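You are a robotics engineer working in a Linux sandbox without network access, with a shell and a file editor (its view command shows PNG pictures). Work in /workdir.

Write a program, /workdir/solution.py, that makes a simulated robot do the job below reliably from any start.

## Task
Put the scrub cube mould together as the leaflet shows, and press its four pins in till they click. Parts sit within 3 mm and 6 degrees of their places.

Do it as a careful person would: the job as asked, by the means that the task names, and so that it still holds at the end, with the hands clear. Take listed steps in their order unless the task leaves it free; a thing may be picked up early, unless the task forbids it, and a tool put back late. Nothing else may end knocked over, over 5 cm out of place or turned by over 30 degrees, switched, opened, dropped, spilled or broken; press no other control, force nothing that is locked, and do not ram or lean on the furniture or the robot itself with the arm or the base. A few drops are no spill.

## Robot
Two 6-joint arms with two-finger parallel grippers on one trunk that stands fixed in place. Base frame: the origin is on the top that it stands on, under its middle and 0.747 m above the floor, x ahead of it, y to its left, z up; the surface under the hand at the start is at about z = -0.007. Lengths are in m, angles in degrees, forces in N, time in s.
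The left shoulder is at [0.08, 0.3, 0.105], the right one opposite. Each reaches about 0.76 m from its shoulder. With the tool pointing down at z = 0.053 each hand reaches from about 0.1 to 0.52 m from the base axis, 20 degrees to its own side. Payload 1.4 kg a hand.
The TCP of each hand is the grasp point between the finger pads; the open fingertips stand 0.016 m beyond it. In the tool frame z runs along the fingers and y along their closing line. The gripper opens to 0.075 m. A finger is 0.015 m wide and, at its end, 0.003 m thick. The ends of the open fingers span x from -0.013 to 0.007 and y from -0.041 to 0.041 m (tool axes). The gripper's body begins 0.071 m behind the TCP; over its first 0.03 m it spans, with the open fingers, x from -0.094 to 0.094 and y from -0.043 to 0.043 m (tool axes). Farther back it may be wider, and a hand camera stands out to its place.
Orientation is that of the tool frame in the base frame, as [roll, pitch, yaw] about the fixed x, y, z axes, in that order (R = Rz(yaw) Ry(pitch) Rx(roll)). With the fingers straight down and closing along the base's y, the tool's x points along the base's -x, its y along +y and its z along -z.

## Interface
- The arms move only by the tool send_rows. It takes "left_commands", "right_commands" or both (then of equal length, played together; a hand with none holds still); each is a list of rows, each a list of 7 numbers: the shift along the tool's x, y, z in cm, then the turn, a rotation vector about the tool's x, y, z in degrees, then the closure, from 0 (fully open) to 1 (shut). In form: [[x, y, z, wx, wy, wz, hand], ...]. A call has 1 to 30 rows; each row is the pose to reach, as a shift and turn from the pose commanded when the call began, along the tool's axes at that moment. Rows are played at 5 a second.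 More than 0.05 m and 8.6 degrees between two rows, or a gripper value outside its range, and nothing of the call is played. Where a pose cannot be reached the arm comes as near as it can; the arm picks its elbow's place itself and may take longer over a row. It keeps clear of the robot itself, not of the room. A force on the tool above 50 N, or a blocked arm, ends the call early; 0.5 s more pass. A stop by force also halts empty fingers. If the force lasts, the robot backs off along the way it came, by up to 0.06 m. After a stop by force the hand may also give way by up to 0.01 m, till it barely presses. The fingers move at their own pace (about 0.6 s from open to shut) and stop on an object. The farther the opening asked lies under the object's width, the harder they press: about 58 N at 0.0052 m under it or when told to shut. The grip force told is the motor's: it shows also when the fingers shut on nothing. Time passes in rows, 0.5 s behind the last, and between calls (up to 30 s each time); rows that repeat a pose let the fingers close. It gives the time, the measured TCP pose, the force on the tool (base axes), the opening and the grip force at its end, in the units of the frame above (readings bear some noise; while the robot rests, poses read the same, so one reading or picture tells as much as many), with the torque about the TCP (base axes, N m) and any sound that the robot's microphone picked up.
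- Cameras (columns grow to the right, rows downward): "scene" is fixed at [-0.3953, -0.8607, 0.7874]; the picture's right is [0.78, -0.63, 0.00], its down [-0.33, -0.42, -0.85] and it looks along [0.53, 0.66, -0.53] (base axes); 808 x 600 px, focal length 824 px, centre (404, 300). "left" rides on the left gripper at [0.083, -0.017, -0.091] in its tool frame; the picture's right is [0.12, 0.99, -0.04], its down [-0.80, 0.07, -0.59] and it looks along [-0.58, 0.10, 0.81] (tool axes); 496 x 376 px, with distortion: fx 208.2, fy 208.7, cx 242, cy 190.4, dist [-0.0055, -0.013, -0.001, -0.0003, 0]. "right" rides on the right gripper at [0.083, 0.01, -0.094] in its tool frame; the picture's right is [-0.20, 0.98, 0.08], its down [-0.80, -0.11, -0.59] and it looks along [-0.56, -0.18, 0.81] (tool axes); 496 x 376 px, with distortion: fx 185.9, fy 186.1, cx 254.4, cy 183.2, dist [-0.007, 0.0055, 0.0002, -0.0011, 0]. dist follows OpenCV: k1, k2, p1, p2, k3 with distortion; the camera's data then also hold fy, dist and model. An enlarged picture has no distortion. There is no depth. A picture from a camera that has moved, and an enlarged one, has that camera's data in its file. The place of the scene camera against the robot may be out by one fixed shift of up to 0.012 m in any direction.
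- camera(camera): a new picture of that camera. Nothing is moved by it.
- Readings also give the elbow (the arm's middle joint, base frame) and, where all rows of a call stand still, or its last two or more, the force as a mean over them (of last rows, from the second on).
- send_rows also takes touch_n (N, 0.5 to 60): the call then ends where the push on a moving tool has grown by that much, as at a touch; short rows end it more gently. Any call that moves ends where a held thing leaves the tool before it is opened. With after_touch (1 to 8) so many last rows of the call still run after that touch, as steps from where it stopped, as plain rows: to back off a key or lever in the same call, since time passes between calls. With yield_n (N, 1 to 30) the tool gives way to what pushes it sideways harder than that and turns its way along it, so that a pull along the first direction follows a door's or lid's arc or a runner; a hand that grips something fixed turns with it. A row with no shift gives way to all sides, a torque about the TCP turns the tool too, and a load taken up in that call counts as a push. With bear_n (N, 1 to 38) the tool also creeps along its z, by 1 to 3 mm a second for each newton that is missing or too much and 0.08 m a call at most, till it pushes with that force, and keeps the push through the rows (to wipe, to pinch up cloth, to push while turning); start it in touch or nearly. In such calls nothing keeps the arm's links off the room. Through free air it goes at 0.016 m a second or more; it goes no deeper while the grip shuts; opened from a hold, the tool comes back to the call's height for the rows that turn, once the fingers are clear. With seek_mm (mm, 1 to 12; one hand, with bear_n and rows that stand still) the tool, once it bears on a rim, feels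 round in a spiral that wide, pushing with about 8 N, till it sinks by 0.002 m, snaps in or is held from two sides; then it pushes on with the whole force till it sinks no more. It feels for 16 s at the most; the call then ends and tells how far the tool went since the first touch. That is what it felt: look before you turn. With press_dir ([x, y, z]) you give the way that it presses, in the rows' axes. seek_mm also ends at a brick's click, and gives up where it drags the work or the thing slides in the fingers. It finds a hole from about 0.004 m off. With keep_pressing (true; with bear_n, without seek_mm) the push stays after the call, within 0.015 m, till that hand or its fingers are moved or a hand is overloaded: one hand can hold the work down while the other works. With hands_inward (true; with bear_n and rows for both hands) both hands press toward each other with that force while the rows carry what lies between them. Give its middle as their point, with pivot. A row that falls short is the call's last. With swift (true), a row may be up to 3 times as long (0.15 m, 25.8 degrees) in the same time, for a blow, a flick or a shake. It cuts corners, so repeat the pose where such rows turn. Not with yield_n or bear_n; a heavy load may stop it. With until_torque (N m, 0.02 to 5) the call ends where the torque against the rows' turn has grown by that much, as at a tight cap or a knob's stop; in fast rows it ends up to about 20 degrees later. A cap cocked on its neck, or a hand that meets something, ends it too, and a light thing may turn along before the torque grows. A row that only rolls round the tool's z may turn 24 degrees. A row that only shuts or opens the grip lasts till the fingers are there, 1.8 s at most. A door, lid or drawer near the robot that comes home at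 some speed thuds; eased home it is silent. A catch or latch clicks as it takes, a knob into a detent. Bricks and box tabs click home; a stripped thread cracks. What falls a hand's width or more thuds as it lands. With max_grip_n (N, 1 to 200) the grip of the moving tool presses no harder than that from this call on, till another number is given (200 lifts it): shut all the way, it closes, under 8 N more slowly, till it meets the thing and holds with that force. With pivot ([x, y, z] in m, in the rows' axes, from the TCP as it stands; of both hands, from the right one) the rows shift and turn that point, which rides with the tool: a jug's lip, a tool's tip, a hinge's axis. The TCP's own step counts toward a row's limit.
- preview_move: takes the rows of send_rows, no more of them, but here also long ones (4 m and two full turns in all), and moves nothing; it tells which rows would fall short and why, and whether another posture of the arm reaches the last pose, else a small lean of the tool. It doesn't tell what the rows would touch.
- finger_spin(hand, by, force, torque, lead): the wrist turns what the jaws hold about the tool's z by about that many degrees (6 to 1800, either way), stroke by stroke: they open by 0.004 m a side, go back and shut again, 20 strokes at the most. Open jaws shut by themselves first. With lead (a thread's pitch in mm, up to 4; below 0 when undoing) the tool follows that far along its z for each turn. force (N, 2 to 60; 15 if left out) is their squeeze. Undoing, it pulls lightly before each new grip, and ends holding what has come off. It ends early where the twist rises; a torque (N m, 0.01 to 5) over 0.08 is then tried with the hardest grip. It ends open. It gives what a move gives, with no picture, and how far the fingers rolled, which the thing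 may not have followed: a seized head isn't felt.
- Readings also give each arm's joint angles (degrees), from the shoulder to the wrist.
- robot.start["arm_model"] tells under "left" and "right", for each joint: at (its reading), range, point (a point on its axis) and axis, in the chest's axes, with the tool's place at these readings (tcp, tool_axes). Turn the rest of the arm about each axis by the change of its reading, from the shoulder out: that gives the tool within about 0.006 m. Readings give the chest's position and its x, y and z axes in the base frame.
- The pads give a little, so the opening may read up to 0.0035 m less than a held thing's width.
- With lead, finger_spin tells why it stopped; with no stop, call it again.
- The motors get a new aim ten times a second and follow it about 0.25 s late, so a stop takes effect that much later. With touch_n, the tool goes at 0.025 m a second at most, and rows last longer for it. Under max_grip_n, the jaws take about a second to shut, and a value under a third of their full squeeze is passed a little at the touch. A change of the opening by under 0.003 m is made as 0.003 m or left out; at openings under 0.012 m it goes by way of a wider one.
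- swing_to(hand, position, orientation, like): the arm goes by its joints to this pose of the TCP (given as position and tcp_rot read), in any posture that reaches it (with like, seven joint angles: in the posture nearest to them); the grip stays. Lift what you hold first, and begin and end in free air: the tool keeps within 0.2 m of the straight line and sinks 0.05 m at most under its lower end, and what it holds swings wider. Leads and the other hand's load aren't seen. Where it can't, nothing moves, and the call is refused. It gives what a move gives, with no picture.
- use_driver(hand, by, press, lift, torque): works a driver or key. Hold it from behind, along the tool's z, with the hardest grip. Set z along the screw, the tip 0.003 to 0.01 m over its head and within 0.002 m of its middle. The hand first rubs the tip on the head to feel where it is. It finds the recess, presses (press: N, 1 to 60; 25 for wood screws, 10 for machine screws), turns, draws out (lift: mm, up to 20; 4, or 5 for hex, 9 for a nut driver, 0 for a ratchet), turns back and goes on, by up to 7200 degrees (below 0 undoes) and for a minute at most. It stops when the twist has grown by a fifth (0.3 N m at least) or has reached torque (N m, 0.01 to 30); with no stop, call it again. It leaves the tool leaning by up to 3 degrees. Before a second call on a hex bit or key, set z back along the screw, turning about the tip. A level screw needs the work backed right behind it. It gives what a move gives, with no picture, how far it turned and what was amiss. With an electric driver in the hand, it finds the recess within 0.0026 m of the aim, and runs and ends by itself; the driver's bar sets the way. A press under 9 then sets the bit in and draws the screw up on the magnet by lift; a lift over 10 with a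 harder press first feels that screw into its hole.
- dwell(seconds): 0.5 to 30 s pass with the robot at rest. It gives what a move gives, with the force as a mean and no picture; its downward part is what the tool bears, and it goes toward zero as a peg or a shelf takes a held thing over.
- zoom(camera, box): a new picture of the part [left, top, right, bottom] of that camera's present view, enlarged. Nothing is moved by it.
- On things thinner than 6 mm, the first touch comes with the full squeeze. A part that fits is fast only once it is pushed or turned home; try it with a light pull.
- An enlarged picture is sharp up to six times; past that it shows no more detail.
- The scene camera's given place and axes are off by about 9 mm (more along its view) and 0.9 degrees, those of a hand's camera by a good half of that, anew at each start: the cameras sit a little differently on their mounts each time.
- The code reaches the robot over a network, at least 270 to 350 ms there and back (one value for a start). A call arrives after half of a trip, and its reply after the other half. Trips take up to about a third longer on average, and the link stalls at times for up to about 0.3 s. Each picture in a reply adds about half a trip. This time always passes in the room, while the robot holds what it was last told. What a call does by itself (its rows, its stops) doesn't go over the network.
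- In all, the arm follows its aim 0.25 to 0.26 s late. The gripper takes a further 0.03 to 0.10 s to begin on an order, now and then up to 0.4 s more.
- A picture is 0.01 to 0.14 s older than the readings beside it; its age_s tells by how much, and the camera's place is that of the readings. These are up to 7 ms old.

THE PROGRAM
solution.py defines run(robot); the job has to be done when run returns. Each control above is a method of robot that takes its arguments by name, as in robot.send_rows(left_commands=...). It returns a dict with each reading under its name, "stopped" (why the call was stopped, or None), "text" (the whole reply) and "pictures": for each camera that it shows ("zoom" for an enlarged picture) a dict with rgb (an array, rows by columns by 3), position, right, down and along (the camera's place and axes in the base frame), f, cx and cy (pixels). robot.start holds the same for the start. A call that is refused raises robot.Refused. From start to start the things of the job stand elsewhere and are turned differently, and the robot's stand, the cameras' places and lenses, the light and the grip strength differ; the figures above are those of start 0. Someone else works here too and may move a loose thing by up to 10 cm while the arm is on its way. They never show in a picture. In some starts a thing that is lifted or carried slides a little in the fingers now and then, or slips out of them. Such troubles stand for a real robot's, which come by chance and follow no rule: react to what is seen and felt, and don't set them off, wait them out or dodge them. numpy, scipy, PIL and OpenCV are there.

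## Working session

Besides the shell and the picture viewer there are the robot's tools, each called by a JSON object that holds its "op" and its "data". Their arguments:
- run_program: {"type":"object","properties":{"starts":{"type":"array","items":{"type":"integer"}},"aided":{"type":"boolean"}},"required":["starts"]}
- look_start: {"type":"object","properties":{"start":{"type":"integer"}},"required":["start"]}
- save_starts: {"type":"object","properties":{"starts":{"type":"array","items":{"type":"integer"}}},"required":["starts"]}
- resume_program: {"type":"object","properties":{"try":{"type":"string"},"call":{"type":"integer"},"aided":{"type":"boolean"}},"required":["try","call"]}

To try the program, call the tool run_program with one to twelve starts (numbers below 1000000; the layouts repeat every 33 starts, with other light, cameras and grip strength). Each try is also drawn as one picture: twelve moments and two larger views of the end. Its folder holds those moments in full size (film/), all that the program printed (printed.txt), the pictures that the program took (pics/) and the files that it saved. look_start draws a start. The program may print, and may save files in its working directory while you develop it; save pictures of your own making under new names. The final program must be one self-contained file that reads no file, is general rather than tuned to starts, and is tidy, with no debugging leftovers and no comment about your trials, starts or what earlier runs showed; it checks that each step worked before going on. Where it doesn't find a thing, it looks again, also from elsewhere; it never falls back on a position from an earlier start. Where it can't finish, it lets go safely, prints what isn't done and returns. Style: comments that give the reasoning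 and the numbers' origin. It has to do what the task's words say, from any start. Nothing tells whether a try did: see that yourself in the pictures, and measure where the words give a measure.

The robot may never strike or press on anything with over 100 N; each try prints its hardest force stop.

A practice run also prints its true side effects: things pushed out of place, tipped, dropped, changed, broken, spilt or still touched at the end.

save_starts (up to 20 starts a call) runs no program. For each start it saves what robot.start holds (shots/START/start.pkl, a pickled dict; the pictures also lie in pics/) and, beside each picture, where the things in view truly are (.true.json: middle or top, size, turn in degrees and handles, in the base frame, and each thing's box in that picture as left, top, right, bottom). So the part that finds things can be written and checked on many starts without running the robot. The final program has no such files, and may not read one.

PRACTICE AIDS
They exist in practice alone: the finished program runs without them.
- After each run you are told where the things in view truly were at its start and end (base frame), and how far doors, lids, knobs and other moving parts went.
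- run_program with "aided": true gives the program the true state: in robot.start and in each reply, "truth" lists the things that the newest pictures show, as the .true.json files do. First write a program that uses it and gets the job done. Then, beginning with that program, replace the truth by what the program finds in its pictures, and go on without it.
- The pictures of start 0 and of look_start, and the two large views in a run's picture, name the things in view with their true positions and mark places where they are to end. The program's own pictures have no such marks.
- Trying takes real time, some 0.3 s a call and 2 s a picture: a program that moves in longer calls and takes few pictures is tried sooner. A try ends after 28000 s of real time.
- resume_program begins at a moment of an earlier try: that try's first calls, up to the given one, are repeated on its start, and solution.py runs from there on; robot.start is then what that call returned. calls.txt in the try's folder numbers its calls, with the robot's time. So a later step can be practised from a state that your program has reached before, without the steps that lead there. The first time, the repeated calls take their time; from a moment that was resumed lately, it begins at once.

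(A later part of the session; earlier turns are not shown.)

```bash
cd /workdir && cat src/e_room.py src/f_find.py
```

```text
# ---------------------------------------------------------------- keeping clear

FAR = 0.03  # clearances beyond this aren't told apart
SLACK = 2 * DEG  # kept from the joints' ends, for corrections
# Spheres round the arm's links (link, x, y, z, radius), from pictures of the robot and from where preview_move has
# the hand meet the arm. The first five make up the upper arm.
LINK_SPHERES = [(1, 0, 0, 0, 0.045), *[(1, 0, 0, z, 0.033) for z in (0.05, 0.1, 0.15, 0.2)], (2, 0.17, 0, 0.06, 0.04),
                (3, 0, 0, 0, 0.048), (3, 0.068, 0, -0.074, 0.042), (4, 0, 0, 0, 0.04), (5, 0, 0, -0.055, 0.036)]
FOOT = ((-0.04, -0.11, -0.2), (0.04, 0.11, -0.04))  # an arm's foot, about its shoulder
# What stands in the same place at every start, as (pose, low corner, high corner): the post between the arms, and
# a leaning wall in front of the leaflet and the other things at the back of the table.
FIXTURES = [(shift(), (-0.3, -0.055, -0.1), (0.055, 0.055, 1.0)),
            (shift(x=0.47) @ turn(Y, 25 * DEG), (0, -1, -0.1), (0.5, 1, 0.6))]


def gripper_spheres(arm, width):
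    """Spheres (x, y, z, radius) that fill the fingers, the gripper's body and the camera, in the tool's frame."""
    spheres = [(x, y, -77, 17) for x in (-78, -54, -30, -6) for y in (-28, 0, 28)]
    for side, z in itertools.product((-1, 1), (15, 12, 9, 6, 3, 0, -4, -8, -13, -19, -27, -37, -50)):
        front, back, thickness = finger_section(z)
        r = thickness / 2
        spheres += [(x, side * (width / 2 / MM + r), z, r)
                    for x in np.linspace(back + r, front - r, 1 + math.ceil((front - back - 2 * r) / max(4.5, 2.5 * r)))]
    camera = arm.mount[:3, 3] / MM
    spheres += [(*(camera - 8 * arm.mount[:3, Z]), 23), (50, camera[Y] / 2, -112, 18), (15, 0, -112, 18)]
    return np.array(spheres) * MM


def arm_spheres(arm, joints, width, load=np.zeros((0, 4))):
    """Centres (posture, sphere, xyz) and radii of the spheres round the arm and its load, the arm's own first."""
    links, at_tool = arm.links(joints), np.r_[gripper_spheres(arm, width), load]
    centres = [apply(links[sphere[0]], [sphere[1:4]]) for sphere in LINK_SPHERES] + [apply(links[-1], at_tool[:, :3])]
    return np.concatenate(centres, 1), np.r_[[sphere[4] for sphere in LINK_SPHERES], at_tool[:, 3]]


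def clearance(arm, joints, width, boxes, load=np.zeros((0, 4))):
    """For each posture, the least distance of the arm, from its forearm on, and its load to the boxes."""
    centres, radii = arm_spheres(arm, joints, width, load)
    own, own_radii, centres, radii = centres[:, :5], radii[:5], centres[:, 5:], radii[5:]
    distances = np.full(centres.shape[:2], FAR)
    for k in range(5):
        distances = np.minimum(distances, norm(centres - own[:, k, None]) - radii - own_radii[k])
    radii = np.broadcast_to(radii, distances.shape)
    bottoms = centres[..., Z] - radii - FAR
    for pose, low, high in boxes:
        near = bottoms < apply(pose, grid(*zip(low, high)).T)[:, Z].max()
        local = apply(inv(pose), centres[near])
        beyond = np.maximum(low - local, local - high)
        signed = norm(np.maximum(beyond, 0)) + np.minimum(beyond.max(1), 0)
        distances[near] = np.minimum(distances[near], signed - radii[near])
    return distances.min(1, initial=FAR)


def load_of(arm):
    return np.zeros((0, 4)) if arm.held is None else np.pad(apply(arm.hold, arm.held.points[::4]), ((0, 0), (0, 1)))


def route(arm, goal, boxes):
    """The corners of a clear way to the goal posture: the straight one, else the shortest of many detours."""
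    if arm.slack(goal) < 0:
        raise Setback(f"the {arm.hand} arm doesn't reach")
    start, load = arm.joints, load_of(arm)
    ends = clearance(arm, np.array([start, goal]), arm.width, boxes, load)
    random = np.random.default_rng(0)
    ways = [[goal]]
    for size in np.linspace(4, 45, 400) * DEG:
        aside = size * random.normal(size=6) * (0.5, 1, 1, 1, 0.5, 0.5)
        first, last = np.sort(random.uniform(-0.3, 1.3, 2)).clip(0, 1)
        corners = [start + share * (goal - start) + aside for share in (first, last)]
        ways.append([*np.clip(corners, *(arm.limits + (SLACK, -SLACK)).T + arm.joint_errors), goal])
    for wanted, growth in ((0.02, 0.2), (0.008, 0.05)):
        for way in ways:
            postures = np.concatenate([arm.steps(a, b, 0.008, 3 * DEG) for a, b in zip([start] + way, way)])
            gone = 0.008 * growth * np.arange(len(postures))
            needed = np.minimum(wanted, np.minimum(ends[0] + gone, ends[1] + gone[::-1]) - 2 * MM)
            if all(np.all(clearance(arm, postures[part], arm.width, boxes, load) > needed[part])
                   for part in (slice(0, None, 5), slice(None))):
                return way
    raise Setback(f"no clear way for the {arm.hand} arm")


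def pointing_down(heading, lean=0.0, roll=0.0):
    """The tool's axes with its camera's side toward the heading; a lean swings the fingertips to that side."""
    return turn(Z, heading) @ turn(X, math.pi + roll) @ turn(Y, lean)


def viewpoints(arm, target, distances, boxes):
    """Clear postures that show the target, and the sight line from each."""
    heading, lean, roll, distance = grid(np.arange(0, 360, 15) * DEG, np.arange(-20, 51, 14) * DEG,
                                         np.arange(-28, 29, 14) * DEG, distances)
    postures, sights = np.zeros((0, 6)), np.zeros((0, 3))
    # In the tool's frame: just beyond the fingertips is best; near the arm's own foot, beside or between them must do.
    for sight in unit([(-0.47, 0, 1), (-0.5, 0.5, 1), (-0.5, -0.5, 1), (-1.0, 0, 1)]):
        poses = shift(*target) @ pointing_down(heading, lean, roll) @ frame(origin=-arm.mount[:3, 3] - np.outer(distance, sight))
        joints, lines = arm.joints_for(poses), poses[:, :3, :3] @ sight
        good = np.flatnonzero((arm.slack(joints) > 2 * SLACK) & (lines[:, Z] < -0.7))
        good = good[clearance(arm, joints[good], arm.width, boxes, load_of(arm)) > 0.02]
        postures, sights = np.r_[postures, joints[good]], np.r_[sights, lines[good]]
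        if len(postures) >= 12:
            break
    if not len(postures):
        raise Setback(f"the {arm.hand} camera can't be brought to look there")
    return postures, sights


# ---------------------------------------------------------------- finding things

def base_guesses(picture, shape, height):
    """Poses at which the picture shows something like the base: a white square with four dark grooves."""
    pitch = 4 * MM
    white = picture.strength("white", 1.0)
    white = np.clip(white / np.percentile(white, 97), 0.5, 1)

    def respond(flat):
        flat, scores = np.nan_to_num(flat, nan=0.75), []
        for size in (0.9, 1.0, 1.1):
            x, y = np.abs(np.meshgrid(*[np.arange(-35, 36) * pitch / shape.unit / size] * 2))
            beyond = np.maximum(x - BASE_HALF[0], y - BASE_HALF[1])
            grooves = (x < GROOVE_HALF_LENGTH) & np.any([np.abs(y - middle) < 5 for middle, _ in GROOVES], 0)
            top, border = (beyond < 0) & ~grooves, (beyond > 0) & (beyond < 14)
            pattern = 2 * top / top.sum() - border / border.sum() - grooves / grooves.sum()
            scores.append(cv2.filter2D(flat, -1, pattern.astype(np.float32), borderType=cv2.BORDER_REPLICATE))
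        return np.max(scores, 0)

    return [pose for _, pose in sweep(picture, white, height, pitch, np.arange(-180, 0, 4) * DEG, respond, 0.1, 3)]


def find_base(picture, shape, height):
    """The pose of the bare base, wherever the picture shows it, or None."""
    for guess in base_guesses(picture, shape, height):
        pose, share = fit([picture], [(shape, np.eye(4))], guess, (10, 10, 30, 4, 4, 4), 14)
        pose, share = fit([picture], [(shape, np.eye(4))], pose, (10, 10, 30, 4, 4, 4), 7)
        if share > 0.82:
            return pose
    return None


def find_fingertips(arm, pictures):
    """Where the point between the open fingertips lies in the hand's camera."""
    # The fingers stay dark while what lies behind them changes from picture to picture.
    picture = copy.copy(pictures[0])
    picture.rgb, picture.maps = np.max([other.rgb for other in pictures], 0), {}
    picture.pose, picture.hidden = arm.told_mount, 0 * picture.hidden
    guesses = shift(z=np.array([0, -8, 8]) * MM)
    pose, share = best_fit([picture], fingertips_shape(arm.width), guesses, (6, 6, 6, 0.01, 0.01, 0.01), 10)
    dbg("tips", pose[:3, 3] / MM, share)
    return apply(inv(arm.told_mount) @ pose, (0, 0, FINGERTIP)) if share > 0.75 else None


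def calibrate(arm, sightings, tips, base):
    """Fit the arm's joint and camera errors, the base's pose and the kit's scale to sightings of the base.

    A sighting is a read posture and the pose that a base of scale 1 has in the camera; base is a first guess.
    Gives the base, the scale and the worst miss in standard deviations.
    """
    postures, seen = (np.array(values) for values in zip(*sightings))
    postures = postures + [arm.sag(posture) for posture in postures]
    # How far each may be out: the base's x, y, z and yaw, the scale, the joints' zeros, the camera's seat.
    spreads = np.r_[0.05, 0.05, 0.01, 10 * DEG, 0.05, [0.8 * DEG] * 3, [2.5 * DEG] * 3, [5 * MM] * 3, [0.35 * DEG] * 3]

    def misses(x):
        x = x * spreads
        cameras = arm.pose_at(postures + x[5:11]) @ arm.told_mount @ motion(x[11:])
        found = cameras @ frame(seen[:, :3, :3], seen[:, :3, 3] * (1 + x[4]))
        base_misses = twist(inv(nudged(base, np.r_[x[:3], 0, 0, x[3]])) @ found) / np.repeat([0.8 * MM, 0.2 * DEG], 3)
        tip_misses = (apply(arm.told_mount @ motion(x[11:]), tips) - (0, 0, FINGERTIP)) / (0.3 * MM)
        return np.r_[base_misses.ravel(), tip_misses]

    x = least_squares(lambda x: np.r_[misses(x), x], np.zeros(len(spreads)), loss="soft_l1", f_scale=2.0).x
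    worst, x = np.abs(misses(x)).max(), x * spreads
    arm.joint_errors, arm.mount_error = x[5:11], motion(x[11:])
    return nudged(base, np.r_[x[:3], 0, 0, x[3]]), 1 + x[4], worst


def find_plates(picture, shape, floor, others, least=0.5):
    """The plates of this kind that stand on a floor at this height, as (how well they were seen, part)."""
    pitch, yaws = 1.25 * MM, np.arange(0, 180, 2) * DEG
    aside, length = round((shape.thickness / 2 + 4 * MM) / pitch), round(2 * shape.half_length / pitch)

    def respond(flat):
        # The top edge catches the most light: it is a bar with more of the colour than both its sides, by much more
        # than the tenth that the table's grain makes. What is hidden counts a little for it.
        ridge = (flat - np.maximum(np.roll(flat, aside, 0), np.roll(flat, -aside, 0))) / (flat + 15)
        return cv2.blur(np.nan_to_num(np.clip((ridge - 0.1) / 0.25, -0.3, 1), nan=0.2), (length, 3))

    found = []
    for score, top in sweep(picture, picture.strength(shape.colour), floor + shape.height, pitch, yaws, respond, 0.5, 5):
        guess = top @ shift(z=-shape.height)
        if norm(top[:3, 3] - picture.pose[:3, 3]) < 0.43 and not any(same_place(guess, part.pose) for _, part in found):
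            pose, share = fit_standing(picture, shape, guess, [part for part in others if not same_place(guess, part.pose)])
            dbg("  plate", shape.name, pose[:3, 3] / MM, round(yaw_of(pose) / DEG, 1), "score %.2f share %.2f" % (score, share))
            ends = apply(pose, grid(np.array([-1.05, 1.05]) * shape.half_length, [0], [shape.height]).T)
            if share > least and picture.shows(picture.project(ends)).all():
                found.append((score + share, Part(shape, pose)))
    return found


def fit_standing(picture, shape, guess, others):
    """Fit an upright plate. Its long edges match wherever it is slid along itself, so several places are tried."""
    return best_fit([picture], shape, guess @ shift(x=np.arange(-24, 25, 8) * MM), (8, 4, 1.5, 0.2, 0.2, 2), 6, others)


def same_place(pose, other):
    """Whether two plates at these poses would stand in each other."""
    return np.all(np.abs(apply(inv(pose), other[:3, 3])[:2]) < (0.11, 0.009))


def red_mask(picture):
    red = cv2.GaussianBlur(picture.rgb[..., 0], (0, 0), 1.0)
    return np.uint8((picture.strength("red", 1.0) > 15 + 0.4 * red) & (picture.hidden == 0))


def red_spots(picture):
    """The middles, in pixels, of the red patches that are large enough to be heads of pins."""
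    _, _, stats, middles = cv2.connectedComponentsWithStats(red_mask(picture))
    return middles[1:][stats[1:, cv2.CC_STAT_AREA] > (0.007 / 0.35 * picture.f) ** 2]


def crossing(pictures, spots):
    """The point nearest to the sight lines through these pixels, by how much they miss it, and the pictures shifted
    so that they don't: two camera places disagree by a millimetre or two, which is many pixels when enlarged."""
    across = [np.eye(3) - np.outer(picture.ray(spot), picture.ray(spot)) for picture, spot in zip(pictures, spots)]
    point = np.linalg.solve(sum(across) + 1e-9 * np.eye(3), sum(a @ picture.pose[:3, 3] for a, picture in zip(across, pictures)))
    steps = [a @ (point - picture.pose[:3, 3]) for a, picture in zip(across, pictures)]
    pictures = [copy.copy(picture) for picture in pictures]
    for picture, step in zip(pictures, steps):
        picture.pose = frame(origin=step) @ picture.pose
    return point, norm(steps).max(), pictures


PIN_DOUBTS = (3, 3, 3, 25, 25, 0.01)


def find_pins(pictures, shape, near, table, others):
    """The poses of the pin nearest to this point and of those that touch it, in two pictures from different sides."""
    crossings = [crossing(pictures, spots) for spots in itertools.product(*map(red_spots, pictures))]
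    crossings = [(norm(point[:2] - near[:2]) + 3 * miss, point, shifted) for point, miss, shifted in crossings
                 if miss < 6 * MM and 0 < point[Z] - table < 0.08]
    if not crossings:
        return []
    _, point, pictures = min(crossings, key=lambda choice: choice[0])
    # Heads that touch make one red patch, so lying pins are also tried all round its middle.
    bearing, out, yaw, tilt = np.c_[[0, 0, 0, 0], grid([0], [0], range(0, 360, 60), [45]), grid([0], [0], range(0, 180, 30), [90]),
                                    grid(range(0, 360, 45), [0.013], range(0, 180, 30), [90])]
    guesses = frame(origin=point) @ turn(Z, bearing * DEG) @ shift(x=out) @ turn(Z, yaw * DEG) @ turn(Y, tilt * DEG)
    fits = [best_fit(pictures, shape, [guess], PIN_DOUBTS, 5, others) for guess in guesses]
    masks, pins = [red_mask(picture) for picture in pictures], []
    for pose, share in sorted(fits, key=lambda result: -result[1]):
        core = apply(pose, grid((-4, 4), (-4, 4), range(-12, 13, 4)).T * shape.unit)
        red = np.mean([sample(mask, picture.project(core)) for mask, picture in zip(masks, pictures)])
        if share > 0.2 and red > (0.8 if pins else 0.5) and all(norm(pose[:3, 3] - pin[:3, 3]) > 0.9 * shape.thickness for pin in pins):
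            pose, share = settle_pin(pictures, shape, pose, table, others)
            if share > 0.5:
                pins.append(pose)
    return pins


def settle_pin(pictures, shape, pose, table, others):
    """Refine a rough fit of a pin's head, and find out at which end the shaft is."""
    alone = [best_fit([picture], shape, [pose], PIN_DOUBTS, 4, others)[0] for picture in pictures]
    point, miss, pictures = crossing(pictures, [picture.project(seen[:3, 3]) for picture, seen in zip(pictures, alone)])
    pose, _ = best_fit(pictures, shape, [frame(pose[:3, :3], point)], PIN_DOUBTS, 3, others)
    ends = [pose, pose @ turn(Y, math.pi)]
    evidence = [sum(shaft_contrast(picture, shape, end) for picture in pictures) for end in ends]
    if abs(pose[Z, Z]) > 0.75:
        # A steep pin stands on its tip if its head is high enough for that.
        evidence = [end[Z, Z] * (pose[Z, 3] - table - 0.026) for end in ends]
    pose, share = best_fit(pictures, shape, [ends[np.argmax(evidence)]], PIN_DOUBTS, 2, others)
    pose[Z, 3] = max(pose[Z, 3], table + 0.4 * shape.thickness)
    dbg("  pin", pose[:3, 3] / MM, pose[:3, Z], "share %.2f" % share, np.array(evidence), "miss %.1f" % (miss / MM))
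    return unspun(pose), share


def unspun(pose):
    """A pin's pose, turned about the pin's axis till its y is level."""
    x, y, z = pose[:3, Z]
    return frame(origin=pose[:3, 3]) @ turn(Z, math.atan2(y, x)) @ turn(Y, math.atan2(math.hypot(x, y), z))


def shaft_contrast(picture, shape, pose):
    """How clearly a grey rod stands out from both its sides where this pin's shaft should be."""
    line = apply(pose, np.outer(np.linspace(-21, -32, 8), (0, 0, shape.unit)))
    aside = unit(np.cross(pose[:3, Z], line[0] - picture.pose[:3, 3])) * shape.unit
    steps = np.add.outer((0, SHAFT_RADIUS + 1.5, -SHAFT_RADIUS - 1.5), np.arange(-2, 3))
    uv = picture.project(line + steps[..., None, None] * aside)
    middle, *sides = sample(cv2.GaussianBlur(picture.rgb, (0, 0), 1.2), uv)
    grey = np.ptp(middle, axis=-1) < 0.35 * middle.max(-1)
    # Blue is the colour in which the shaft outshines both the wood and its own shadow on the tray.
    contrast = np.min([middle[..., 2] - side[..., 2] for side in sides], 0) / (middle[..., 2] + 10)
    return np.mean(np.maximum(contrast, 0) * grey * picture.shows(uv).all(0), -1).max()
```

```bash
cd /workdir && cat src/g_bench.py src/h_plan.py
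```

```text
# ---------------------------------------------------------------- the bench

PARKED = np.array([-75, -20, 100, 70, 90, 0]) * DEG  # either arm, swung out to its own side with the hand raised
TALLEST = 0.075  # nothing of the kit stands higher above the table


def facing(pose, like):
    """Of the two poses that look the same for a part with two like ends, the one nearer to another."""
    return pose if pose[:3, X] @ like[:3, X] > 0 else pose @ turn(Z, math.pi)


class Bench:
    """The two arms, and what their cameras have told of the things on the table."""

    def __init__(self, robot):
        self.arms = [Arm(robot, "left"), Arm(robot, "right")]
        self.table, self.base, self.unit, self.shapes = 0.0, None, MM, {}
        self.built = []  # the mould so far, in the base's frame
        self.unchecked = False  # whether its last part has yet to be found home
        self.loose = []  # the parts seen elsewhere, in the robot's frame
        self.tray = []
        self.failed_grips = []  # the tool's poses

    def mould(self):
        return [Part(shape, self.base @ pose) for shape, pose in self.built]

    def others(self, without=None):
        return [part for part in self.mould() + self.loose if part is not without]

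    def loose_parts(self, name):
        return [part for part in self.loose if part.shape.name == name]

    def forget(self, part):
        self.loose = [other for other in self.loose if other is not part]

    def boxes(self, arm, without=None, high=False):
        """All that the arm has to keep clear of; with high, it stays above whatever may stand on the table."""
        boxes = [*FIXTURES, (self.arms[arm is self.arms[0]].shoulder, (-0.055, -0.055, -0.2), (0.055, 0.055, 0.06)),
                 *[(each.shoulder, *FOOT) for each in self.arms],
                 (shift(), (-1, -1, -1), (1, 1, self.table + TALLEST * high))]
        return boxes if high else boxes + hulls_of(self.others(without) + self.tray)

    def travel(self, arm, posture, high=False, opening=None):
        """Bring one arm to a posture, the other out of its way first."""
        if opening is not None:
            arm.opening = opening
        other = self.arms[arm is self.arms[0]]
        if np.abs(other.joints - PARKED).max() > 10 * DEG:
            other.follow(route(other, PARKED, self.boxes(other) + self.boxes(other, high=True)))
        arm.follow(route(arm, posture, self.boxes(arm) + self.boxes(arm, high=high)[-1:]))

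    def view(self, arm, target, distances, merit=lambda postures, sights: -sights[:, Z]):
        """Go to look at the target, as steeply as may be unless another merit is given."""
        postures, sights = viewpoints(arm, target, distances, self.boxes(arm, high=True))
        self.travel(arm, postures[np.argmax(merit(postures, sights) - 0.01 * norm(postures - arm.joints))], high=True)

    def calibrate(self, arm, hint):
        """Look at the bare base from seven sides, to learn how this arm errs. Gives the base's pose and scale."""
        shape, targets = base_shape(1.0), itertools.cycle([hint, (0.29, 0.1, 0), (0.29, -0.1, 0), (0.29, 0.3, 0)])
        base, pictures, sightings, visited = None, [], [], []

        def novelty(postures, sights):
            return norm((postures[:, None] - visited) * (1, 1, 1, 1, 1, 0.5)).min(1) - 3 * sights[:, Z]

        for _ in range(20):
            try:
                if base is None:
                    self.view(arm, next(targets), [0.32])
                else:
                    self.view(arm, base[:3, 3], (0.24, 0.28, 0.32), novelty)
            except Setback:
                base = None
                continue
            picture = arm.look()
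            pictures.append(picture)
            visited.append(arm.joints)
            base = find_base(picture, shape, BASE_HEIGHT * MM)
            if base is None:
                dbg("no base")
                continue
            base = facing(base, turn(Z, -90 * DEG))
            sightings.append((arm.joints_for(arm.reading), inv(picture.pose) @ base))
            tips = find_fingertips(arm, pictures) if len(sightings) >= 7 else None
            if tips is None:
                continue
            fitted, scale, worst = calibrate(arm, sightings, tips, shift(*base[:2, 3], 0.014) @ turn(Z, yaw_of(base)))
            dbg("calib", arm.hand, fitted[:3, 3] / MM, round(yaw_of(fitted) / DEG, 1), "scale %.4f worst %.1f" % (scale, worst), arm.joint_errors / DEG)
            keep("calib", hand=arm.hand, base=fitted, scale=scale, je=arm.joint_errors, me=arm.mount_error, sightings=sightings, tips=tips)
            if worst < 7:
                # The base is white, which tells this camera's colour cast.
                spots = picture.project(apply(base, grid(np.linspace(-0.09, 0.09, 10), (-0.04, 0, 0.04), [0]).T))
                arm.gains, arm.calibrated = 215 / np.median(sample(picture.rgb, spots[picture.shows(spots)]), 0), True
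                return fitted, scale
            # The sightings disagree, so the base has been moved between them.
            sightings = sightings[3:]
        raise Setback(f"the {arm.hand} camera doesn't find the base")

    def set_up(self):
        left, right = self.arms
        by_right, right_scale = self.calibrate(right, (0.29, 0.05, 0))
        by_left, left_scale = self.calibrate(left, by_right[:3, 3])
        # Each arm's foot stands some millimetres from where it is said to; both are to tell of one frame.
        self.base = by_left
        if norm(gap(by_left, by_right)[:3]) < 0.035:
            self.base = nudged(by_left, gap(by_left, by_right) / 2)
            left.restand(self.base @ inv(by_left))
            right.restand(self.base @ inv(by_right))
        scale = (left_scale + right_scale) / 2
        self.unit, self.table = scale * MM, self.base[Z, 3] - BASE_HEIGHT * scale * MM
        self.shapes = {"pin": pin_shape(scale), **{name: plate_shape(name, scale) for name in PLATES}}
        self.built = [Part(base_shape(scale), np.eye(4))]

    def outlooks(self, side):
        """Yield pictures of the table from one place after another, beginning on this side of the base (1 is left)."""
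        x, y = self.base[:2, 3]
        for dx, dy in [(0, 0.27), (-0.05, 0.33), (0.05, 0.22), (-0.08, 0.22), (0, 0.42), (0, 0), (0, -0.27), (-0.05, -0.38)]:
            arm = self.arms[int(y + side * dy < 0)]
            try:
                self.view(arm, (x + dx, y + side * dy, self.table), (0.3, 0.33))
            except Setback:
                continue
            yield arm.look()

    def survey(self, wanted):
        """Look for standing plates until as many of each kind are known as wanted says."""
        found = []
        self.loose = [part for part in self.loose if part.shape.name not in wanted]
        for picture in self.outlooks(1 if PLATES[next(iter(wanted))][4] else -1):
            for name in wanted:
                found += find_plates(picture, self.shapes[name], self.table + TRAY[2] * self.unit, self.others())
            parts = []
            for _, part in sorted(found, key=lambda sighting: -sighting[0]):
                on_base = np.all(np.abs(apply(inv(self.base), part.pose[:3, 3])[:2]) < np.array(BASE_HALF) * self.unit)
                if not on_base and not any(same_place(other.pose, part.pose) for other in parts):
                    parts.append(part)
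            if all(sum(part.shape.name == name for part in parts) >= count for name, count in wanted.items()):
                break
        self.loose += parts

    def place_tray(self):
        """The long plates stand in the slots of their tray, which tells where its rim and rack are."""
        poses = [facing(part.pose, turn(Z, -90 * DEG)) for part in self.loose_parts("side wall") + self.loose_parts("long divider")]
        poses.sort(key=lambda pose: pose[X, 3])
        if len(poses) == len(TRAY_SLOTS):
            middles = [apply(pose, (0, -slot * self.unit, 0)) for pose, slot in zip(poses, TRAY_SLOTS)]
            pose = shift(*np.median(middles, 0)[:2], self.table) @ turn(Z, np.median([yaw_of(pose) for pose in poses]))
            self.tray = [Part(tray_shape(self.unit / MM), pose)]
            # Till the pins have been looked for, the rack is taken to be full.
            racked = pose @ frame(origin=grid(RACK_HOLES, [RACK[0]], [RACK[3] + HEAD_HALF]).T * self.unit)
            self.loose = [part for part in self.loose if part.shape.name != "pin"] + [Part(self.shapes["pin"], pin) for pin in racked]

    def find_mould(self):
        """Look where the mould is now."""
        x, y = self.base[:2, 3]
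        for dx, dy in [(0, 0), (0, 0.08), (0, -0.08), (-0.06, 0), (0.06, 0)]:
            arm = min(self.arms, key=lambda arm: abs(arm.shoulder[Y, 3] - y - dy) + 0.3 * (arm.held is not None))
            try:
                self.view(arm, (x + dx, y + dy, self.table), (0.3, 0.33))
            except Setback:
                continue
            picture = arm.look()
            guesses = [self.base, *(facing(pose, self.base) for pose in base_guesses(picture, self.built[0].shape, self.base[Z, 3]))]
            for shape, seat in [part for part in self.built if part.shape.name in PLATES][-1:]:
                plates = find_plates(picture, shape, (self.base @ seat)[Z, 3], [], 0)
                guesses += [facing(plate.pose, self.base @ seat) @ inv(seat) for _, plate in plates]
            fits = [fit([picture], self.built, guess, (8, 8, 3, 0.5, 0.5, 3), 8) for guess in guesses]
            pose, share = max(fits, key=lambda result: result[1])
            dbg("find mould", gap(self.base, pose) / np.repeat([MM, DEG], 3), np.array([f[1] for f in fits]))
            if share > 0.65:
                self.base = pose
                return
        raise Setback("the mould can't be found")

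    def examine_pins(self, near):
        """Look closely from two sides at what seems to be a pin, and note the pins that are there."""
        arm, pictures = self.arms[int(near[Y] < 0)], []

        def apart(postures, sights):
            first = unit(near - pictures[0].pose[:3, 3])
            return np.minimum(np.arccos(np.clip(sights @ first, -1, 1)), 40 * DEG) - sights[:, Z]

        for merit in ((), (apart,)):
            self.view(arm, near, (0.2, 0.24, 0.28), *merit)
            pictures.append(arm.look(near + grid(*[(-0.03, 0.03)] * 3).T))
        for pose in find_pins(pictures, self.shapes["pin"], near, self.table, [part for part in self.others() if part.shape.name != "pin"]):
            if np.all(norm(self.known_pins() - pose[:3, 3]) > 0.012):
                self.loose.append(Part(self.shapes["pin"], pose))

    def known_pins(self):
        return np.reshape([part.pose[:3, 3] for part in self.others() if part.shape.name == "pin"], (-1, 3))

    def survey_pins(self, count):
        """Look for pins until this many loose ones are known."""
        self.loose = [part for part in self.loose if part.shape.name != "pin"]
        for picture in self.outlooks(1):
            for spot in red_spots(picture):
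                eye, ray = picture.pose[:3, 3], picture.ray(spot)
                near = eye + ray * (self.table + 0.025 - eye[Z]) / min(ray[Z], -0.01)
                if on_table(near) and np.all(norm(np.cross(self.known_pins() - eye, ray)) > 0.014):
                    with contextlib.suppress(Setback):
                        self.examine_pins(near)
            if len(self.loose_parts("pin")) >= count:
                return


# ---------------------------------------------------------------- choosing grips

LIFT = 0.05  # the straight way up from a grip or a seat: it takes a plate's foot above the others' tops
GAPE = 0.011  # by how much the open fingers are wider than the part
PINCH = shift(-1.5 * MM, 0, -10.5 * MM)  # a pin lies this near the fingers' ends, which keeps them off the table
# Merits are 0 at best; 1 is about the worth of a millimetre of room beside a finger.
LAST_RESORT = -20


class Grips(NamedTuple):
    poses: np.ndarray  # of the tool, in the part's frame
    merits: np.ndarray
    width: float
    opening: float
    offset: np.ndarray = np.eye(4)  # of the open hand; the shutting fingers draw the part into line


class Move(NamedTuple):
    merit: float
    arm: Arm
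    part: Part
    grip: np.ndarray
    kind: Grips
    goal: np.ndarray


def likenesses(shape):
    """The turns about its z after which a part looks as before."""
    return turn(Z, np.arange(0, 360, 10 if shape.name == "pin" else 180) * DEG)


def setting_grips(shape):
    """The grips with which a part can be set in: the best are in its middle and from straight above."""
    if shape.name == "pin":
        along, lean = grid((0, 5 * shape.unit), np.r_[-70:-44:4, -40:41:10, 46:71:4] * DEG)
        poses = shift(z=along) @ pointing_down(0, lean) @ PINCH
    else:
        # Cross parts are held between the long plates, where the tapering fingers can't go as deep.
        depth = 0.023 if PLATES[shape.name][4] else 0.016
        along, lean = grid(np.arange(-60, 61, 4) * shape.unit, np.arange(-40, 41, 10) * DEG)
        poses = shift(along, 0, shape.height - depth) @ pointing_down(0, lean) @ shift(z=-FINGERTIP)
    return Grips(poses, -np.abs(along) / 0.02 - np.abs(lean) / (20 * DEG), shape.thickness, shape.thickness + GAPE)


def carrying_grips(shape):
    """The grips that only carry a lying pin: by its head or, where it lies against something, by its shaft or its ends."""
    along, lean, back = grid((0, -8, 8), np.r_[-135:-44:15, 45:136:15], (0, 2.5))
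    head = Grips(shift(z=along * shape.unit) @ pointing_down(0, lean * DEG) @ PINCH @ shift(z=-back * MM),
                 -np.abs(along) / 10 - np.abs(np.abs(lean) - 90) / 20 - 1.5 * back, shape.thickness, shape.thickness + GAPE)
    # The fingers' slanting backs must lean away from the head.
    lean, width = np.r_[-140:-109:15, 60:136:15], 2 * SHAFT_RADIUS * shape.unit
    shaft = Grips(shift(z=-27 * shape.unit) @ pointing_down(0, lean * DEG) @ PINCH @ shift(z=-2 * MM),
                  -5 - np.abs(np.abs(lean) - 90) / 20, width, width + 0.009)
    top, tip, back = HEAD_HALF * shape.unit, PIN_TIP * shape.unit, shift(z=-2 * MM)
    ends = Grips(shift(z=(top + tip) / 2) @ turn(X, np.array([-90, 90]) * DEG) @ PINCH @ back, np.full(2, -7.0), top - tip, top - tip + GAPE)
    return [head, shaft, ends,
            *(grips._replace(merits=grips.merits - 3, offset=shift(y=side * 3 * MM)) for grips in (head, shaft) for side in (-1, 1)),
            *(shaft._replace(merits=shaft.merits - 3, opening=0.024, offset=turn(Z, side * 30 * DEG)) for side in (-1, 1))]


def ease(arm, poses, opening, boxes, lift=LIFT):
    """For each tool pose, the merit of bringing the open hand straight down to it; -inf if that can't be done."""
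    low, high = arm.joints_for(poses), arm.joints_for(shift(z=lift) @ poses)
    slack, room = np.minimum(arm.slack(low), arm.slack(high)), np.full(poses.shape[:-2], FAR)
    askew = np.abs(poses[..., Z, Y])
    good = (slack > SLACK) & (askew < math.sin(22 * DEG)) & (poses[..., Z, Z] < -0.3)
    for height in (0, lift / 4, lift):
        room[good] = np.minimum(room[good], clearance(arm, arm.joints_for(shift(z=height) @ poses[good]), opening, boxes))
        good &= room > -4 * MM
    # Places are known only to some millimetres and the soft arms do no harm by a graze, so an overlap may be tried.
    cramp = np.interp(room / MM, (-4, -1, 1, 5), (2 * LAST_RESORT, LAST_RESORT, -4, 0))
    # An arm that is nearly stretched follows its commands badly.
    stretch = np.minimum(high[..., 2] / DEG - 50, 0) / 8
    return np.where(good, cramp + np.minimum(slack / DEG - 8, 0) / 3 + stretch - 5 * askew, -np.inf)


def easiest(arm, shape, poses, grips, opening, boxes):
    """For each grip, the best ease with a part at one of these poses or their likenesses, and that pose."""
    poses = (np.array(poses)[:, None] @ likenesses(shape)).reshape(-1, 4, 4)
    eases = ease(arm, poses[:, None] @ grips, opening, boxes)
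    return eases.max(0), poses[eases.argmax(0)]
```

```bash
cd /workdir && cat src/i_hands.py
```

```text
# ---------------------------------------------------------------- handling

HOVER = 0.004  # the gap at which a hand or its load is steered over the place where it is to go down
# Where a part is tried in turn when it doesn't go in: mm along the pads, mm across them, degrees of yaw. The camera
# tells least of a pin's tip along the pads, and of a plate's far end, which the fingers hide.
PIN_TRIES = [(0, 0, 0), (0, 0, 0), (2.5, 0, 0), (-2.5, 0, 0), (5, 0, 0), (-5, 0, 0)]
PLATE_TRIES = [(0, 0, 0), (0, 0, 0), (0, 0, 0.4), (0, 0, -0.4), (0, 0.8, 0), (0, -0.8, 0), (1.2, 0, 0), (-1.2, 0, 0)]
IN_PADS = (1, 0, 1, 0, 1, 0)  # the shifts and the turn that a part is free to make between the pads


def steer(arm, measure, tolerance, points=((0, 0, FINGERTIP),), rounds=5):
    """Bring the tool to the goal that measure gives each time anew, till these points of it are near enough."""
    for _ in range(rounds):
        goal = measure()
        misses = apply(arm.pose, points) - apply(goal, points)
        dbg("   steer", misses.ravel() / MM)
        if norm(misses[:, :2]).max() < tolerance and np.abs(misses[:, Z]).max() < tolerance + 1.5 * MM:
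            break
        (arm.slide if norm(misses).max() > 0.007 else arm.nudge)(goal)
        tolerance *= 1.15
    return goal


def check_grip(arm):
    # The thinnest part is 4 mm thick, and the pads give by about one.
    if arm.held is not None and arm.width < 1.5 * MM:
        name, arm.held = arm.held.name, None
        raise Setback(f"the {name} has slipped out of the fingers")


def feet(shape):
    """A pin's tip, or the two ends of a plate's lower edge."""
    if shape.name == "pin":
        return np.array([(0, 0, PIN_TIP * shape.unit)])
    return np.array([(-shape.half_length, 0, 0), (shape.half_length, 0, 0)])


class Hands(Bench):
    def refit(self, arm, part, reach):
        """The pose of a loose part as the hand's camera now sees it."""
        pin = part.shape.name == "pin"
        picture = arm.look(apply(part.pose, 1.3 * part.shape.points) if pin else None)
        if pin:
            attitude = frame(part.pose[:3, :3])
            place, share = fit([picture], [Part(part.shape, attitude)], frame(origin=part.pose[:3, 3]), (4, 4, 2, 2, 2, 6), reach,
                               self.others(part))
            pose = place @ attitude
        else:
            # What one arm has seen may be as much as 8 mm elsewhere for the other.
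            guesses = part.pose @ shift(y=np.array([0, -reach, reach]) * MM)
            pose, _ = best_fit([picture], part.shape, guesses, (8, 4, 1.5, 0.2, 0.2, 2), 6, self.others(part))
            pose, share = fit_standing(picture, part.shape, pose, self.others(part))
        dbg("refit", gap(part.pose, pose) / np.repeat([MM, DEG], 3), "%.2f" % share)
        if share < 0.5:
            raise Setback(f"the {part.shape.name} isn't where it was")
        return pose

    def pick(self, move):
        arm, part, shape, grip = move.arm, move.part, move.part.shape, move.grip @ move.kind.offset
        tool = part.pose @ grip
        over = shift(z=apply(part.pose, shape.points)[:, Z].max() - apply(tool, (0, 0, FINGERTIP))[Z] + 2 * HOVER)
        self.failed_grips.append(tool)
        self.travel(arm, arm.joints_for(shift(z=LIFT) @ tool), opening=move.kind.opening)
        part.pose[:] = self.refit(arm, part, 7)
        arm.slide(over @ part.pose @ grip)
        part.pose[:] = self.refit(arm, part, 2)
        tool = part.pose @ grip
        steer(arm, lambda: over @ tool, 1.2 * MM)
        arm.sink(tool, 1.5 * MM)
        if norm(gap(arm.pose, tool)[:3]) > 9 * MM:
            raise Setback(f"the fingers have met something beside the {shape.name}")
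        steer(arm, lambda: tool, (1.2 if shape.name == "pin" else 2.5) * MM, rounds=2)
        arm.set_opening(0.0)
        dbg("gripped", arm.width / MM, gap(tool, arm.pose) / np.repeat([MM, DEG], 3))
        if abs(arm.width + MM - move.kind.width) > 1.5 * MM + 0.05 * move.kind.width:
            arm.set_opening(move.kind.opening)
            raise Setback(f"the fingers haven't closed on the {shape.name} as they should")
        self.forget(part)
        arm.held, arm.hold = shape, motion(twist(inv(arm.pose) @ tool) * IN_PADS) @ inv(move.grip)
        arm.slide(shift(z=LIFT) @ tool, 0.008)
        check_grip(arm)
        self.failed_grips.pop()

    def let_go(self, arm):
        arm.slide(arm.pose)
        arm.set_opening(min(arm.width + GAPE, FULL_OPENING))
        arm.held = None
        self.withdraw(arm)

    def withdraw(self, arm):
        """Raise the hand as far as it goes straight up, by LIFT at most."""
        poses = shift(z=np.linspace(0, LIFT, 11)) @ arm.pose
        arm.slide(poses[max(0, np.cumprod(arm.slack(arm.joints_for(poses)) > 0).sum() - 1)], 0.008)

    def see_held(self, arm, picture, reach):
        """The pose in the tool of the held part, which may have slid and turned in the plane of the pads."""
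        shape = arm.held
        check_grip(arm)
        if shape.name == "pin":
            picture, reach = arm.look(apply(arm.pose @ arm.hold, 1.3 * shape.points)), 2
        elif picture is None:
            picture = arm.look()
        slips, best = sorted(grid((0, -4, 4, -8, 8), (0, -4, 4, 8, 12), (0, -8, 8, -16, 16)).T, key=norm), (None, 0)
        for x, z, angle in slips:
            guess = arm.pose @ shift(x * MM, 0, z * MM) @ turn(Y, angle * DEG)
            best = max(best, fit([picture], [Part(shape, arm.hold)], guess, (3, 0.3, 3, 0.2, 4, 0.3), reach, self.mould()),
                       key=lambda result: result[1])
            if best[1] > 0.68:
                break
        slip = twist(inv(arm.pose) @ best[0]) if best[1] > 0.45 else None
        dbg("held", None if slip is None else slip / np.repeat([MM, DEG], 3), "%.2f" % best[1])
        if slip is None:
            raise Setback(f"the {shape.name} can't be made out between the fingers")
        seen, arm.hold = motion(slip) @ arm.hold, motion(slip * IN_PADS) @ arm.hold
        return seen

    def see_mould(self, picture, reach, load=()):
        base, share = fit([picture], self.built, self.base, (4, 4, 3, 0.5, 0.5, 1.5), reach, load)
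        dbg("mould", twist(inv(self.base) @ base) / np.repeat([MM, DEG], 3), "%.2f" % share)
        if share < 0.55:
            raise Setback("the mould isn't where it was")
        self.base = base

    def place(self, arm, seat):
        """Set the held part into this seat of the mould."""
        shape, ends = arm.held, feet(arm.held)
        if shape.name == "pin":
            depth, tries = (-HEAD_HALF - PIN_TIP - PIN_PROUD) * self.unit, PIN_TRIES
        else:
            depth, tries = (GROOVE_DEPTH if PLATES[shape.name][4] else PLATES[shape.name][3]) * self.unit, PLATE_TRIES

        def seated(reach=2):
            """The tool's pose with the part in its seat. Both are seen from one place, so the camera's errors drop out."""
            picture = arm.look()
            hold = self.see_held(arm, picture, reach)
            self.see_mould(picture, reach, [Part(shape, arm.pose @ hold)])
            return self.base @ seat @ inv(hold)

        self.travel(arm, arm.joints_for(shift(z=LIFT) @ self.base @ seat @ inv(arm.hold)))
        for along, aside, yaw in tries:
            goal = seated(6)
            across = unit(goal[:3, Y] * (1, 1, 0))
            over = np.r_[MM * (along * np.cross(across, (0, 0, 1)) + aside * across) + (0, 0, depth + HOVER), 0, 0, yaw * DEG]
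            arm.slide(shift(z=2 * MM) @ nudged(goal, over))
            goal = steer(arm, lambda: nudged(seated(), over), 0.75 * MM, apply(arm.hold, ends))
            # 7 mm too far makes the soft arm push with about 3 N.
            arm.sink(goal, depth + HOVER + 0.007)
            # Little is seen of a part that is in, so the hold measured before is the truer one.
            hold, goal = arm.hold, seated(3)
            heights = (apply(arm.pose @ arm.hold, ends) - apply(goal @ arm.hold, ends))[:, Z]
            dbg("   at", (apply(inv(goal @ arm.hold) @ arm.pose @ arm.hold, ends) - ends).ravel() / MM, arm.force)
            if heights.max() < min(0.6 * depth, 0.012):
                self.built.append(Part(shape, seat))
                self.unchecked = True
                self.let_go(arm)
                return
            arm.hold = hold
            arm.slide(shift(z=depth + 2 * HOVER - heights.min()) @ arm.pose)
        raise Setback(f"the {shape.name} doesn't go in")

    def lay_down(self, arm, pose):
        """Lay the held pin down at this pose."""
        self.travel(arm, arm.joints_for(shift(z=LIFT) @ pose @ inv(arm.hold)))
        goal = pose @ inv(self.see_held(arm, None, 6))
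        arm.slide(shift(z=2 * HOVER) @ goal)
        arm.sink(goal, 0.005)
        dbg("laid", gap(goal, arm.pose)[:3] / MM, arm.force)
        self.loose.append(Part(arm.held, unspun(pose)))
        self.let_go(arm)

    def press(self, point, most):
        """Push down on this point of the mould with the shut fingertips, with this force at most, till a click."""
        tools = shift(*point) @ pointing_down(np.arange(0, 360, 15) * DEG) @ shift(PINCH[X, 3], 0, -FINGERTIP - HOVER)
        merits = np.array([ease(arm, self.base @ tools, 0, self.boxes(arm), 0.015) - norm(apply(self.base, point) - arm.shoulder[:3, 3])
                           for arm in self.arms])
        if merits.max() == -np.inf:
            raise Setback("no hand reaches the place to press")
        arm, tool = self.arms[merits.max(1).argmax()], tools[merits.max(0).argmax()]
        self.travel(arm, arm.joints_for(shift(z=0.015) @ self.base @ tool), opening=0.0)

        def measure(reach=2):
            self.see_mould(arm.look(), reach)
            return self.base @ tool

        arm.slide(shift(z=2 * MM) @ measure(6))
        arm.sink(steer(arm, measure, 1.0 * MM), HOVER)
        joints, arm.heard_click = arm.joints_for(arm.command), False
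        for force in range(4, most + 1, 4):
            arm.push(joints, (force - 2, force))
            off = apply(arm.pose, (0, 0, FINGERTIP)) - apply(self.base @ tool, (0, 0, FINGERTIP))
            dbg("push", force, off / MM, arm.force, arm.reply.get("heard"))
            # Farther aside than this, the fingertips are about to slide off.
            if arm.heard_click or norm(off[:2]) > 0.007:
                break
        arm.push(joints, np.linspace(force, 0, 6))
        self.withdraw(arm)
        return arm.heard_click

    def rises(self, part):
        """How far the feet of a part of the mould stand above their places, seen from a slant."""
        shape, middle = part.shape, apply(self.base @ part.pose, part.shape.points.mean(0))
        arm = self.arms[int(middle[Y] < 0)]
        slant = (lambda sights: sights[:, Z]) if shape.name == "pin" else lambda sights: np.abs(sights @ (self.base @ part.pose)[:3, Y])
        self.view(arm, middle, (0.24, 0.28), lambda postures, sights: slant(sights))
        picture = arm.look(apply(self.base, self.built[0].shape.points))
        self.see_mould(picture, 6)
        rest = [Part(other.shape, self.base @ other.pose) for other in self.built if other is not part]
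        guesses = self.base @ part.pose @ shift(z=np.array([0, 5, 10, -5, -10]) * MM)
        pose, share = best_fit([picture], shape, guesses, (0.5, 0.3, 5, 0.3, 2, 0.2), 3, rest)
        rises = apply(inv(self.base @ part.pose) @ pose, feet(shape))[:, Z] - feet(shape)[:, Z]
        dbg("rises", shape.name, rises / MM, "%.2f" % share)
        if share < 0.5:
            raise Setback(f"the {shape.name} isn't to be seen in its place")
        return rises
```

```bash
cd /workdir && cat src/j_job.py src/z_log.py
```

```text
# ---------------------------------------------------------------- the job

class Job(Hands):
    def __init__(self, robot):
        super().__init__(robot)
        self.aim = None  # where the held part was meant to go, in the base's frame
        self.known = set()  # the kinds of parts that have been looked for since the last setback

    def open_seats(self, name):
        """Where the leaflet has parts of this kind that are still missing, in the base's frame."""
        if name == "pin":
            seats = shift(*(grid((-1, 1), (-1, 1)).T * HOLE * self.unit).T, (EAR[2] + HEAD_HALF + PIN_PROUD) * self.unit)
        elif PLATES[name][4]:
            seats = [shift(0, y * self.unit, -GROOVE_DEPTH * self.unit) for y, width in GROOVES if 0 < width - PLATES[name][2] < 2]
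        else:
            seats = [shift(x=x * self.unit) @ turn(Z, 90 * DEG) for x, width in UP_NOTCHES if 0 < width - PLATES[name][2] < 2]
        taken = [part.pose for part in self.built if part.shape.name == name]
        return [seat for seat in seats if all(norm(seat[:2, 3] - pose[:2, 3]) > 0.01 for pose in taken)]

    def moves(self, parts, goals, grips):
        """For each goal that can be served, the best way to bring one of the parts there with one of these grips."""
        shape, best = parts[0].shape, {}
        for arm in self.arms:
            picks = [easiest(arm, shape, [part.pose], grips.poses @ grips.offset, grips.opening, self.boxes(arm, part)) for part in parts]
            takes, starts = (np.array(values) for values in zip(*picks))
            takes += grips.merits
            for tool in self.failed_grips:
                apart = inv(tool) @ starts @ grips.poses @ grips.offset
                takes -= 12 * ((norm(apart[..., :3, 3]) < 0.012) & (np.trace(apart, 0, -2, -1) > 2 + 2 * math.cos(20 * DEG)))
            usable = np.flatnonzero(takes.max(0) > -np.inf)
            for i, goal in enumerate(goals if len(usable) else ()):
                boxes = self.boxes(arm, parts[0] if len(parts) == 1 else None)
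                puts, ends = easiest(arm, shape, [goal], grips.poses[usable], grips.width + GAPE, boxes)
                merits = takes[:, usable] + puts
                p, k = np.unravel_index(merits.argmax(), merits.shape)
                if merits.max() > (best[i].merit if i in best else -np.inf):
                    spin = inv(parts[p].pose) @ starts[p, usable[k]]
                    best[i] = Move(merits.max(), arm, parts[p], spin @ grips.poses[usable[k]], grips, ends[k] @ inv(spin))
        return best

    def lies(self, seats, without=None):
        """For each heading, a free place for a pin to lie on or beside the tray, and the merit of setting it in from there."""
        arm, shape, boxes = self.arms[0], self.shapes["pin"], self.boxes(self.arms[0], without)
        x, y, yaw = grid((-170, -81, 0, 81), (-18, 24, 67), np.arange(0, 360, 15) * DEG)
        on_tray = np.abs(x) < TRAY[0]
        lies = (self.tray[0].pose @ shift(x * self.unit, y * self.unit, (TRAY[2] * on_tray + HEAD_RADIUS) * self.unit) @ turn(Z, yaw)
                @ turn(Y, 90 * DEG) @ shift(z=-(PIN_TIP + HEAD_HALF) / 2 * self.unit))
        grips = setting_grips(shape)
        puts = grips.merits + easiest(arm, shape, seats, grips.poses, grips.opening, boxes)[0]
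        slanting = np.isfinite(puts) & (grips.poses[:, Z, Z] > -0.72)
        tools = lies[:, None, None] @ turn(Z, np.array([[0], [math.pi]])) @ grips.poses[slanting]
        merits = (ease(arm, tools, grips.opening, boxes) + puts[slanting]).max((1, 2), initial=LAST_RESORT)
        merits -= 3 * ~on_tray  # the tray's rim keeps a pin from rolling away
        axes = apply(lies, np.outer(np.linspace(PIN_TIP, HEAD_HALF, 6), (0, 0, self.unit)))
        for pose, low, high in boxes:
            if apply(pose, high)[Z] > self.table + 0.008:
                local = apply(inv(pose), axes)
                merits[norm(local - np.clip(local, low, high)).min(1) < 0.012] = -np.inf
        best = merits.reshape(-1, 24).argmax(0) * 24 + np.arange(24)
        return lies[best], merits[best]

    def fetch(self, name):
        """Pick up a part of this kind in such a way that it can be set in or, failing that, laid better."""
        if name not in self.known or not self.loose_parts(name):
            self.take_stock(name)
        parts, seats = self.loose_parts(name), self.base @ np.array(self.open_seats(name))
        if not parts:
            raise Setback(f"no {name} is to be seen")
        moves = list(self.moves(parts, seats, setting_grips(self.shapes[name])).values())
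        # The seat that is hardest to serve gets the first choice of the parts.
        move = min((move for move in moves if move.merit > LAST_RESORT), key=lambda move: move.merit, default=None)
        if move is None:
            for pin in parts if name == "pin" else ():
                lies, merits = self.lies(seats, pin)
                moves += [move._replace(merit=move.merit + merits[i]) for grips in carrying_grips(pin.shape)
                          for i, move in self.moves([pin], lies, grips).items()]
            move = max(moves, key=lambda move: move.merit, default=None)
        if move is None:
            raise Setback(f"no arm can take a {name} from where it is")
        dbg("MOVE", name, move.arm.hand, "%.1f" % move.merit, move.part.pose[:3, 3] / MM, "lean", round(math.acos(min(1, -move.grip[Z, Z])) / DEG), "w", round(move.kind.width / MM), twist(move.kind.offset)[[1, 5]] / (MM, DEG), (inv(self.base) @ move.goal)[:3, 3] / MM)
        self.aim = inv(self.base) @ move.goal
        self.pick(move)

    def deliver(self, arm):
        """Set the held part into the mould; a pin that can't be, as it is held, is laid on the tray for a better grip."""
        shape = arm.held
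        self.see_held(arm, None, 6)

        def best_of(goals, merits):
            choices = [easiest(arm, shape, [goal], inv(arm.hold)[None], arm.width + GAPE, self.boxes(arm)) for goal in goals]
            return max(((ease[0] + merit, pose[0]) for (ease, pose), merit in zip(choices, merits)), key=lambda choice: choice[0])

        seats = np.array(self.open_seats(shape.name))
        merit, goal = best_of(self.base @ seats, -4 * (norm(seats[:, :3, 3] - self.aim[:3, 3]) > 0.01))
        dbg("DELIVER", "%.1f" % merit)
        if merit > (LAST_RESORT if shape.name == "pin" else -np.inf):
            self.place(arm, inv(self.base) @ goal)
            return
        merit, goal = best_of(*self.lies(self.base @ seats)) if shape.name == "pin" else (merit, goal)
        if merit == -np.inf:
            raise Setback(f"the {shape.name} can't be set in as it is held")
        dbg("LAY", "%.1f" % merit, goal[:3, 3] / MM, goal[:3, Z])
        self.lay_down(arm, goal)

    def bring_home(self, name):
        """See to it that the part set in last is all the way down."""
        part = self.built[-1]
        if name == "pin":
            # Push fits take up to 32 N, and a quarter of the commanded force is lost to the joints' friction.
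            clicked = self.press(apply(part.pose, (0, 0, HEAD_HALF * self.unit)), 48)
            rises = self.rises(part) + PIN_PROUD * self.unit
            if rises.max() > (4 if clicked else 1.5) * MM:
                raise Setback("the pin hasn't gone home")
            part.pose[Z, 3] -= PIN_PROUD * self.unit
        else:
            rises = self.rises(part)
            if rises.max() > 3 * MM:
                self.press(apply(part.pose, feet(part.shape)[rises.argmax()] / 2 + (0, 0, part.shape.height)) + (0, 0, rises.max()), 12)
                raise Setback(f"the {name} stood proud")
        self.unchecked = False

    def take_stock(self, name):
        """Look for the missing parts of this kind and of the kind that shares its tray."""
        if name == "pin":
            self.survey_pins(len(self.open_seats(name)))
            self.known.add(name)
            return
        kinds = [kind for kind in PLATES if PLATES[kind][4] == PLATES[name][4]]
        self.survey({kind: len(self.open_seats(kind)) for kind in kinds})
        self.place_tray()
        if not self.tray:
            raise Setback("not all of the long plates are to be seen")
        self.known.update(kinds)

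    def recover(self):
        """After a setback: raise the hands, see what they hold, and trust no place before it has been seen again."""
        self.known = set()
        for arm in self.arms:
            arm.set_opening(arm.opening)
            with contextlib.suppress(Setback):
                check_grip(arm)
            if arm.pose[Z, 3] < self.table + TALLEST + FINGERTIP:
                self.withdraw(arm)
        self.find_mould()

    def next_step(self):
        """What the leaflet has next, as a function and its argument; None when the mould is finished."""
        if self.unchecked:
            return self.bring_home, self.built[-1].shape.name
        for arm in self.arms:
            if arm.held is not None:
                return self.deliver, arm
        return next(((self.fetch, name) for name in [*PLATES, "pin"] if self.open_seats(name)), None)

    def work(self):
        self.set_up()
        setbacks = total = 0
        while step := self.next_step():
            try:
                if setbacks:
                    self.recover()
                save_state(self)
                count = len(self.built)
                step[0](step[1])
                setbacks, total = 0, total * (count == len(self.built))
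            except (Setback, self.arms[0].robot.Refused) as setback:
                dbg("SETBACK", setback)
                setbacks += 1
                total += 1
                if setbacks > 2 or total > 5:
                    raise


def run(robot):
    job = Job(robot)
    try:
        job.work()
        job.find_mould()
        print("done")
    except Setback as setback:
        print("not done:", setback)


import pickle as _pickle, time as _time
class _Logged:
    def __init__(self, robot):
        self._r = robot; self.start = robot.start; self.Refused = robot.Refused
        self.log = [('start', {}, self._strip(robot.start))]
        self.notes = []
    def _strip(self, r):
        o = dict(r)
        o['pictures'] = {k: {a: (b if a != 'rgb' else cv2.imencode('.jpg', b[:, :, ::-1], [cv2.IMWRITE_JPEG_QUALITY, 93, cv2.IMWRITE_JPEG_SAMPLING_FACTOR, cv2.IMWRITE_JPEG_SAMPLING_FACTOR_444])[1].tobytes()) for a, b in v.items()} for k, v in r.get('pictures', {}).items()}
        return o
    def __getattr__(self, name):
        f = getattr(self._r, name)
        def g(**kw):
            try:
                r = f(**kw)
            except Exception as e:
                self.log.append((name, kw, {'refused': str(e)})); raise
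            self.log.append((name, kw, self._strip(r)))
            return r
        return g
_run = run
_L = None
def dbg(*a):
    print('[%d]' % (len(_L.log) - 1), *a)
def dbg_index():
    return len(_L.log) - 1
def keep(name, **kw):
    import copy
    _L.notes.append((len(_L.log) - 1, name, copy.deepcopy(kw)))
def run(robot):
    global _L
    np.set_printoptions(precision=2, suppress=True, linewidth=200)
    L = _L = _Logged(robot); t0 = _time.time(); c0 = _time.process_time()
    try:
        _run(L)
    except BaseException:
        import traceback; print('CRASH', traceback.format_exc())
    finally:
        _pickle.dump((L.log, L.notes), open('log.pkl', 'wb'))
        print('wall %.0f cpu %.0f calls %d' % (_time.time() - t0, _time.process_time() - c0, len(L.log)))
        print(' ' * 3000)
def save_state(job):
    keep("state", job={k: ([(p.shape.name, p.pose) for p in v] if k in ("built", "loose", "tray", "clicked") else v) for k, v in job.__dict__.items() if k not in ("arms", "shapes")},
         arms=[{k: (v.name if k == "held" and v else v) for k, v in a.__dict__.items() if k not in ("robot", "lens", "reply")} for a in job.arms])
```

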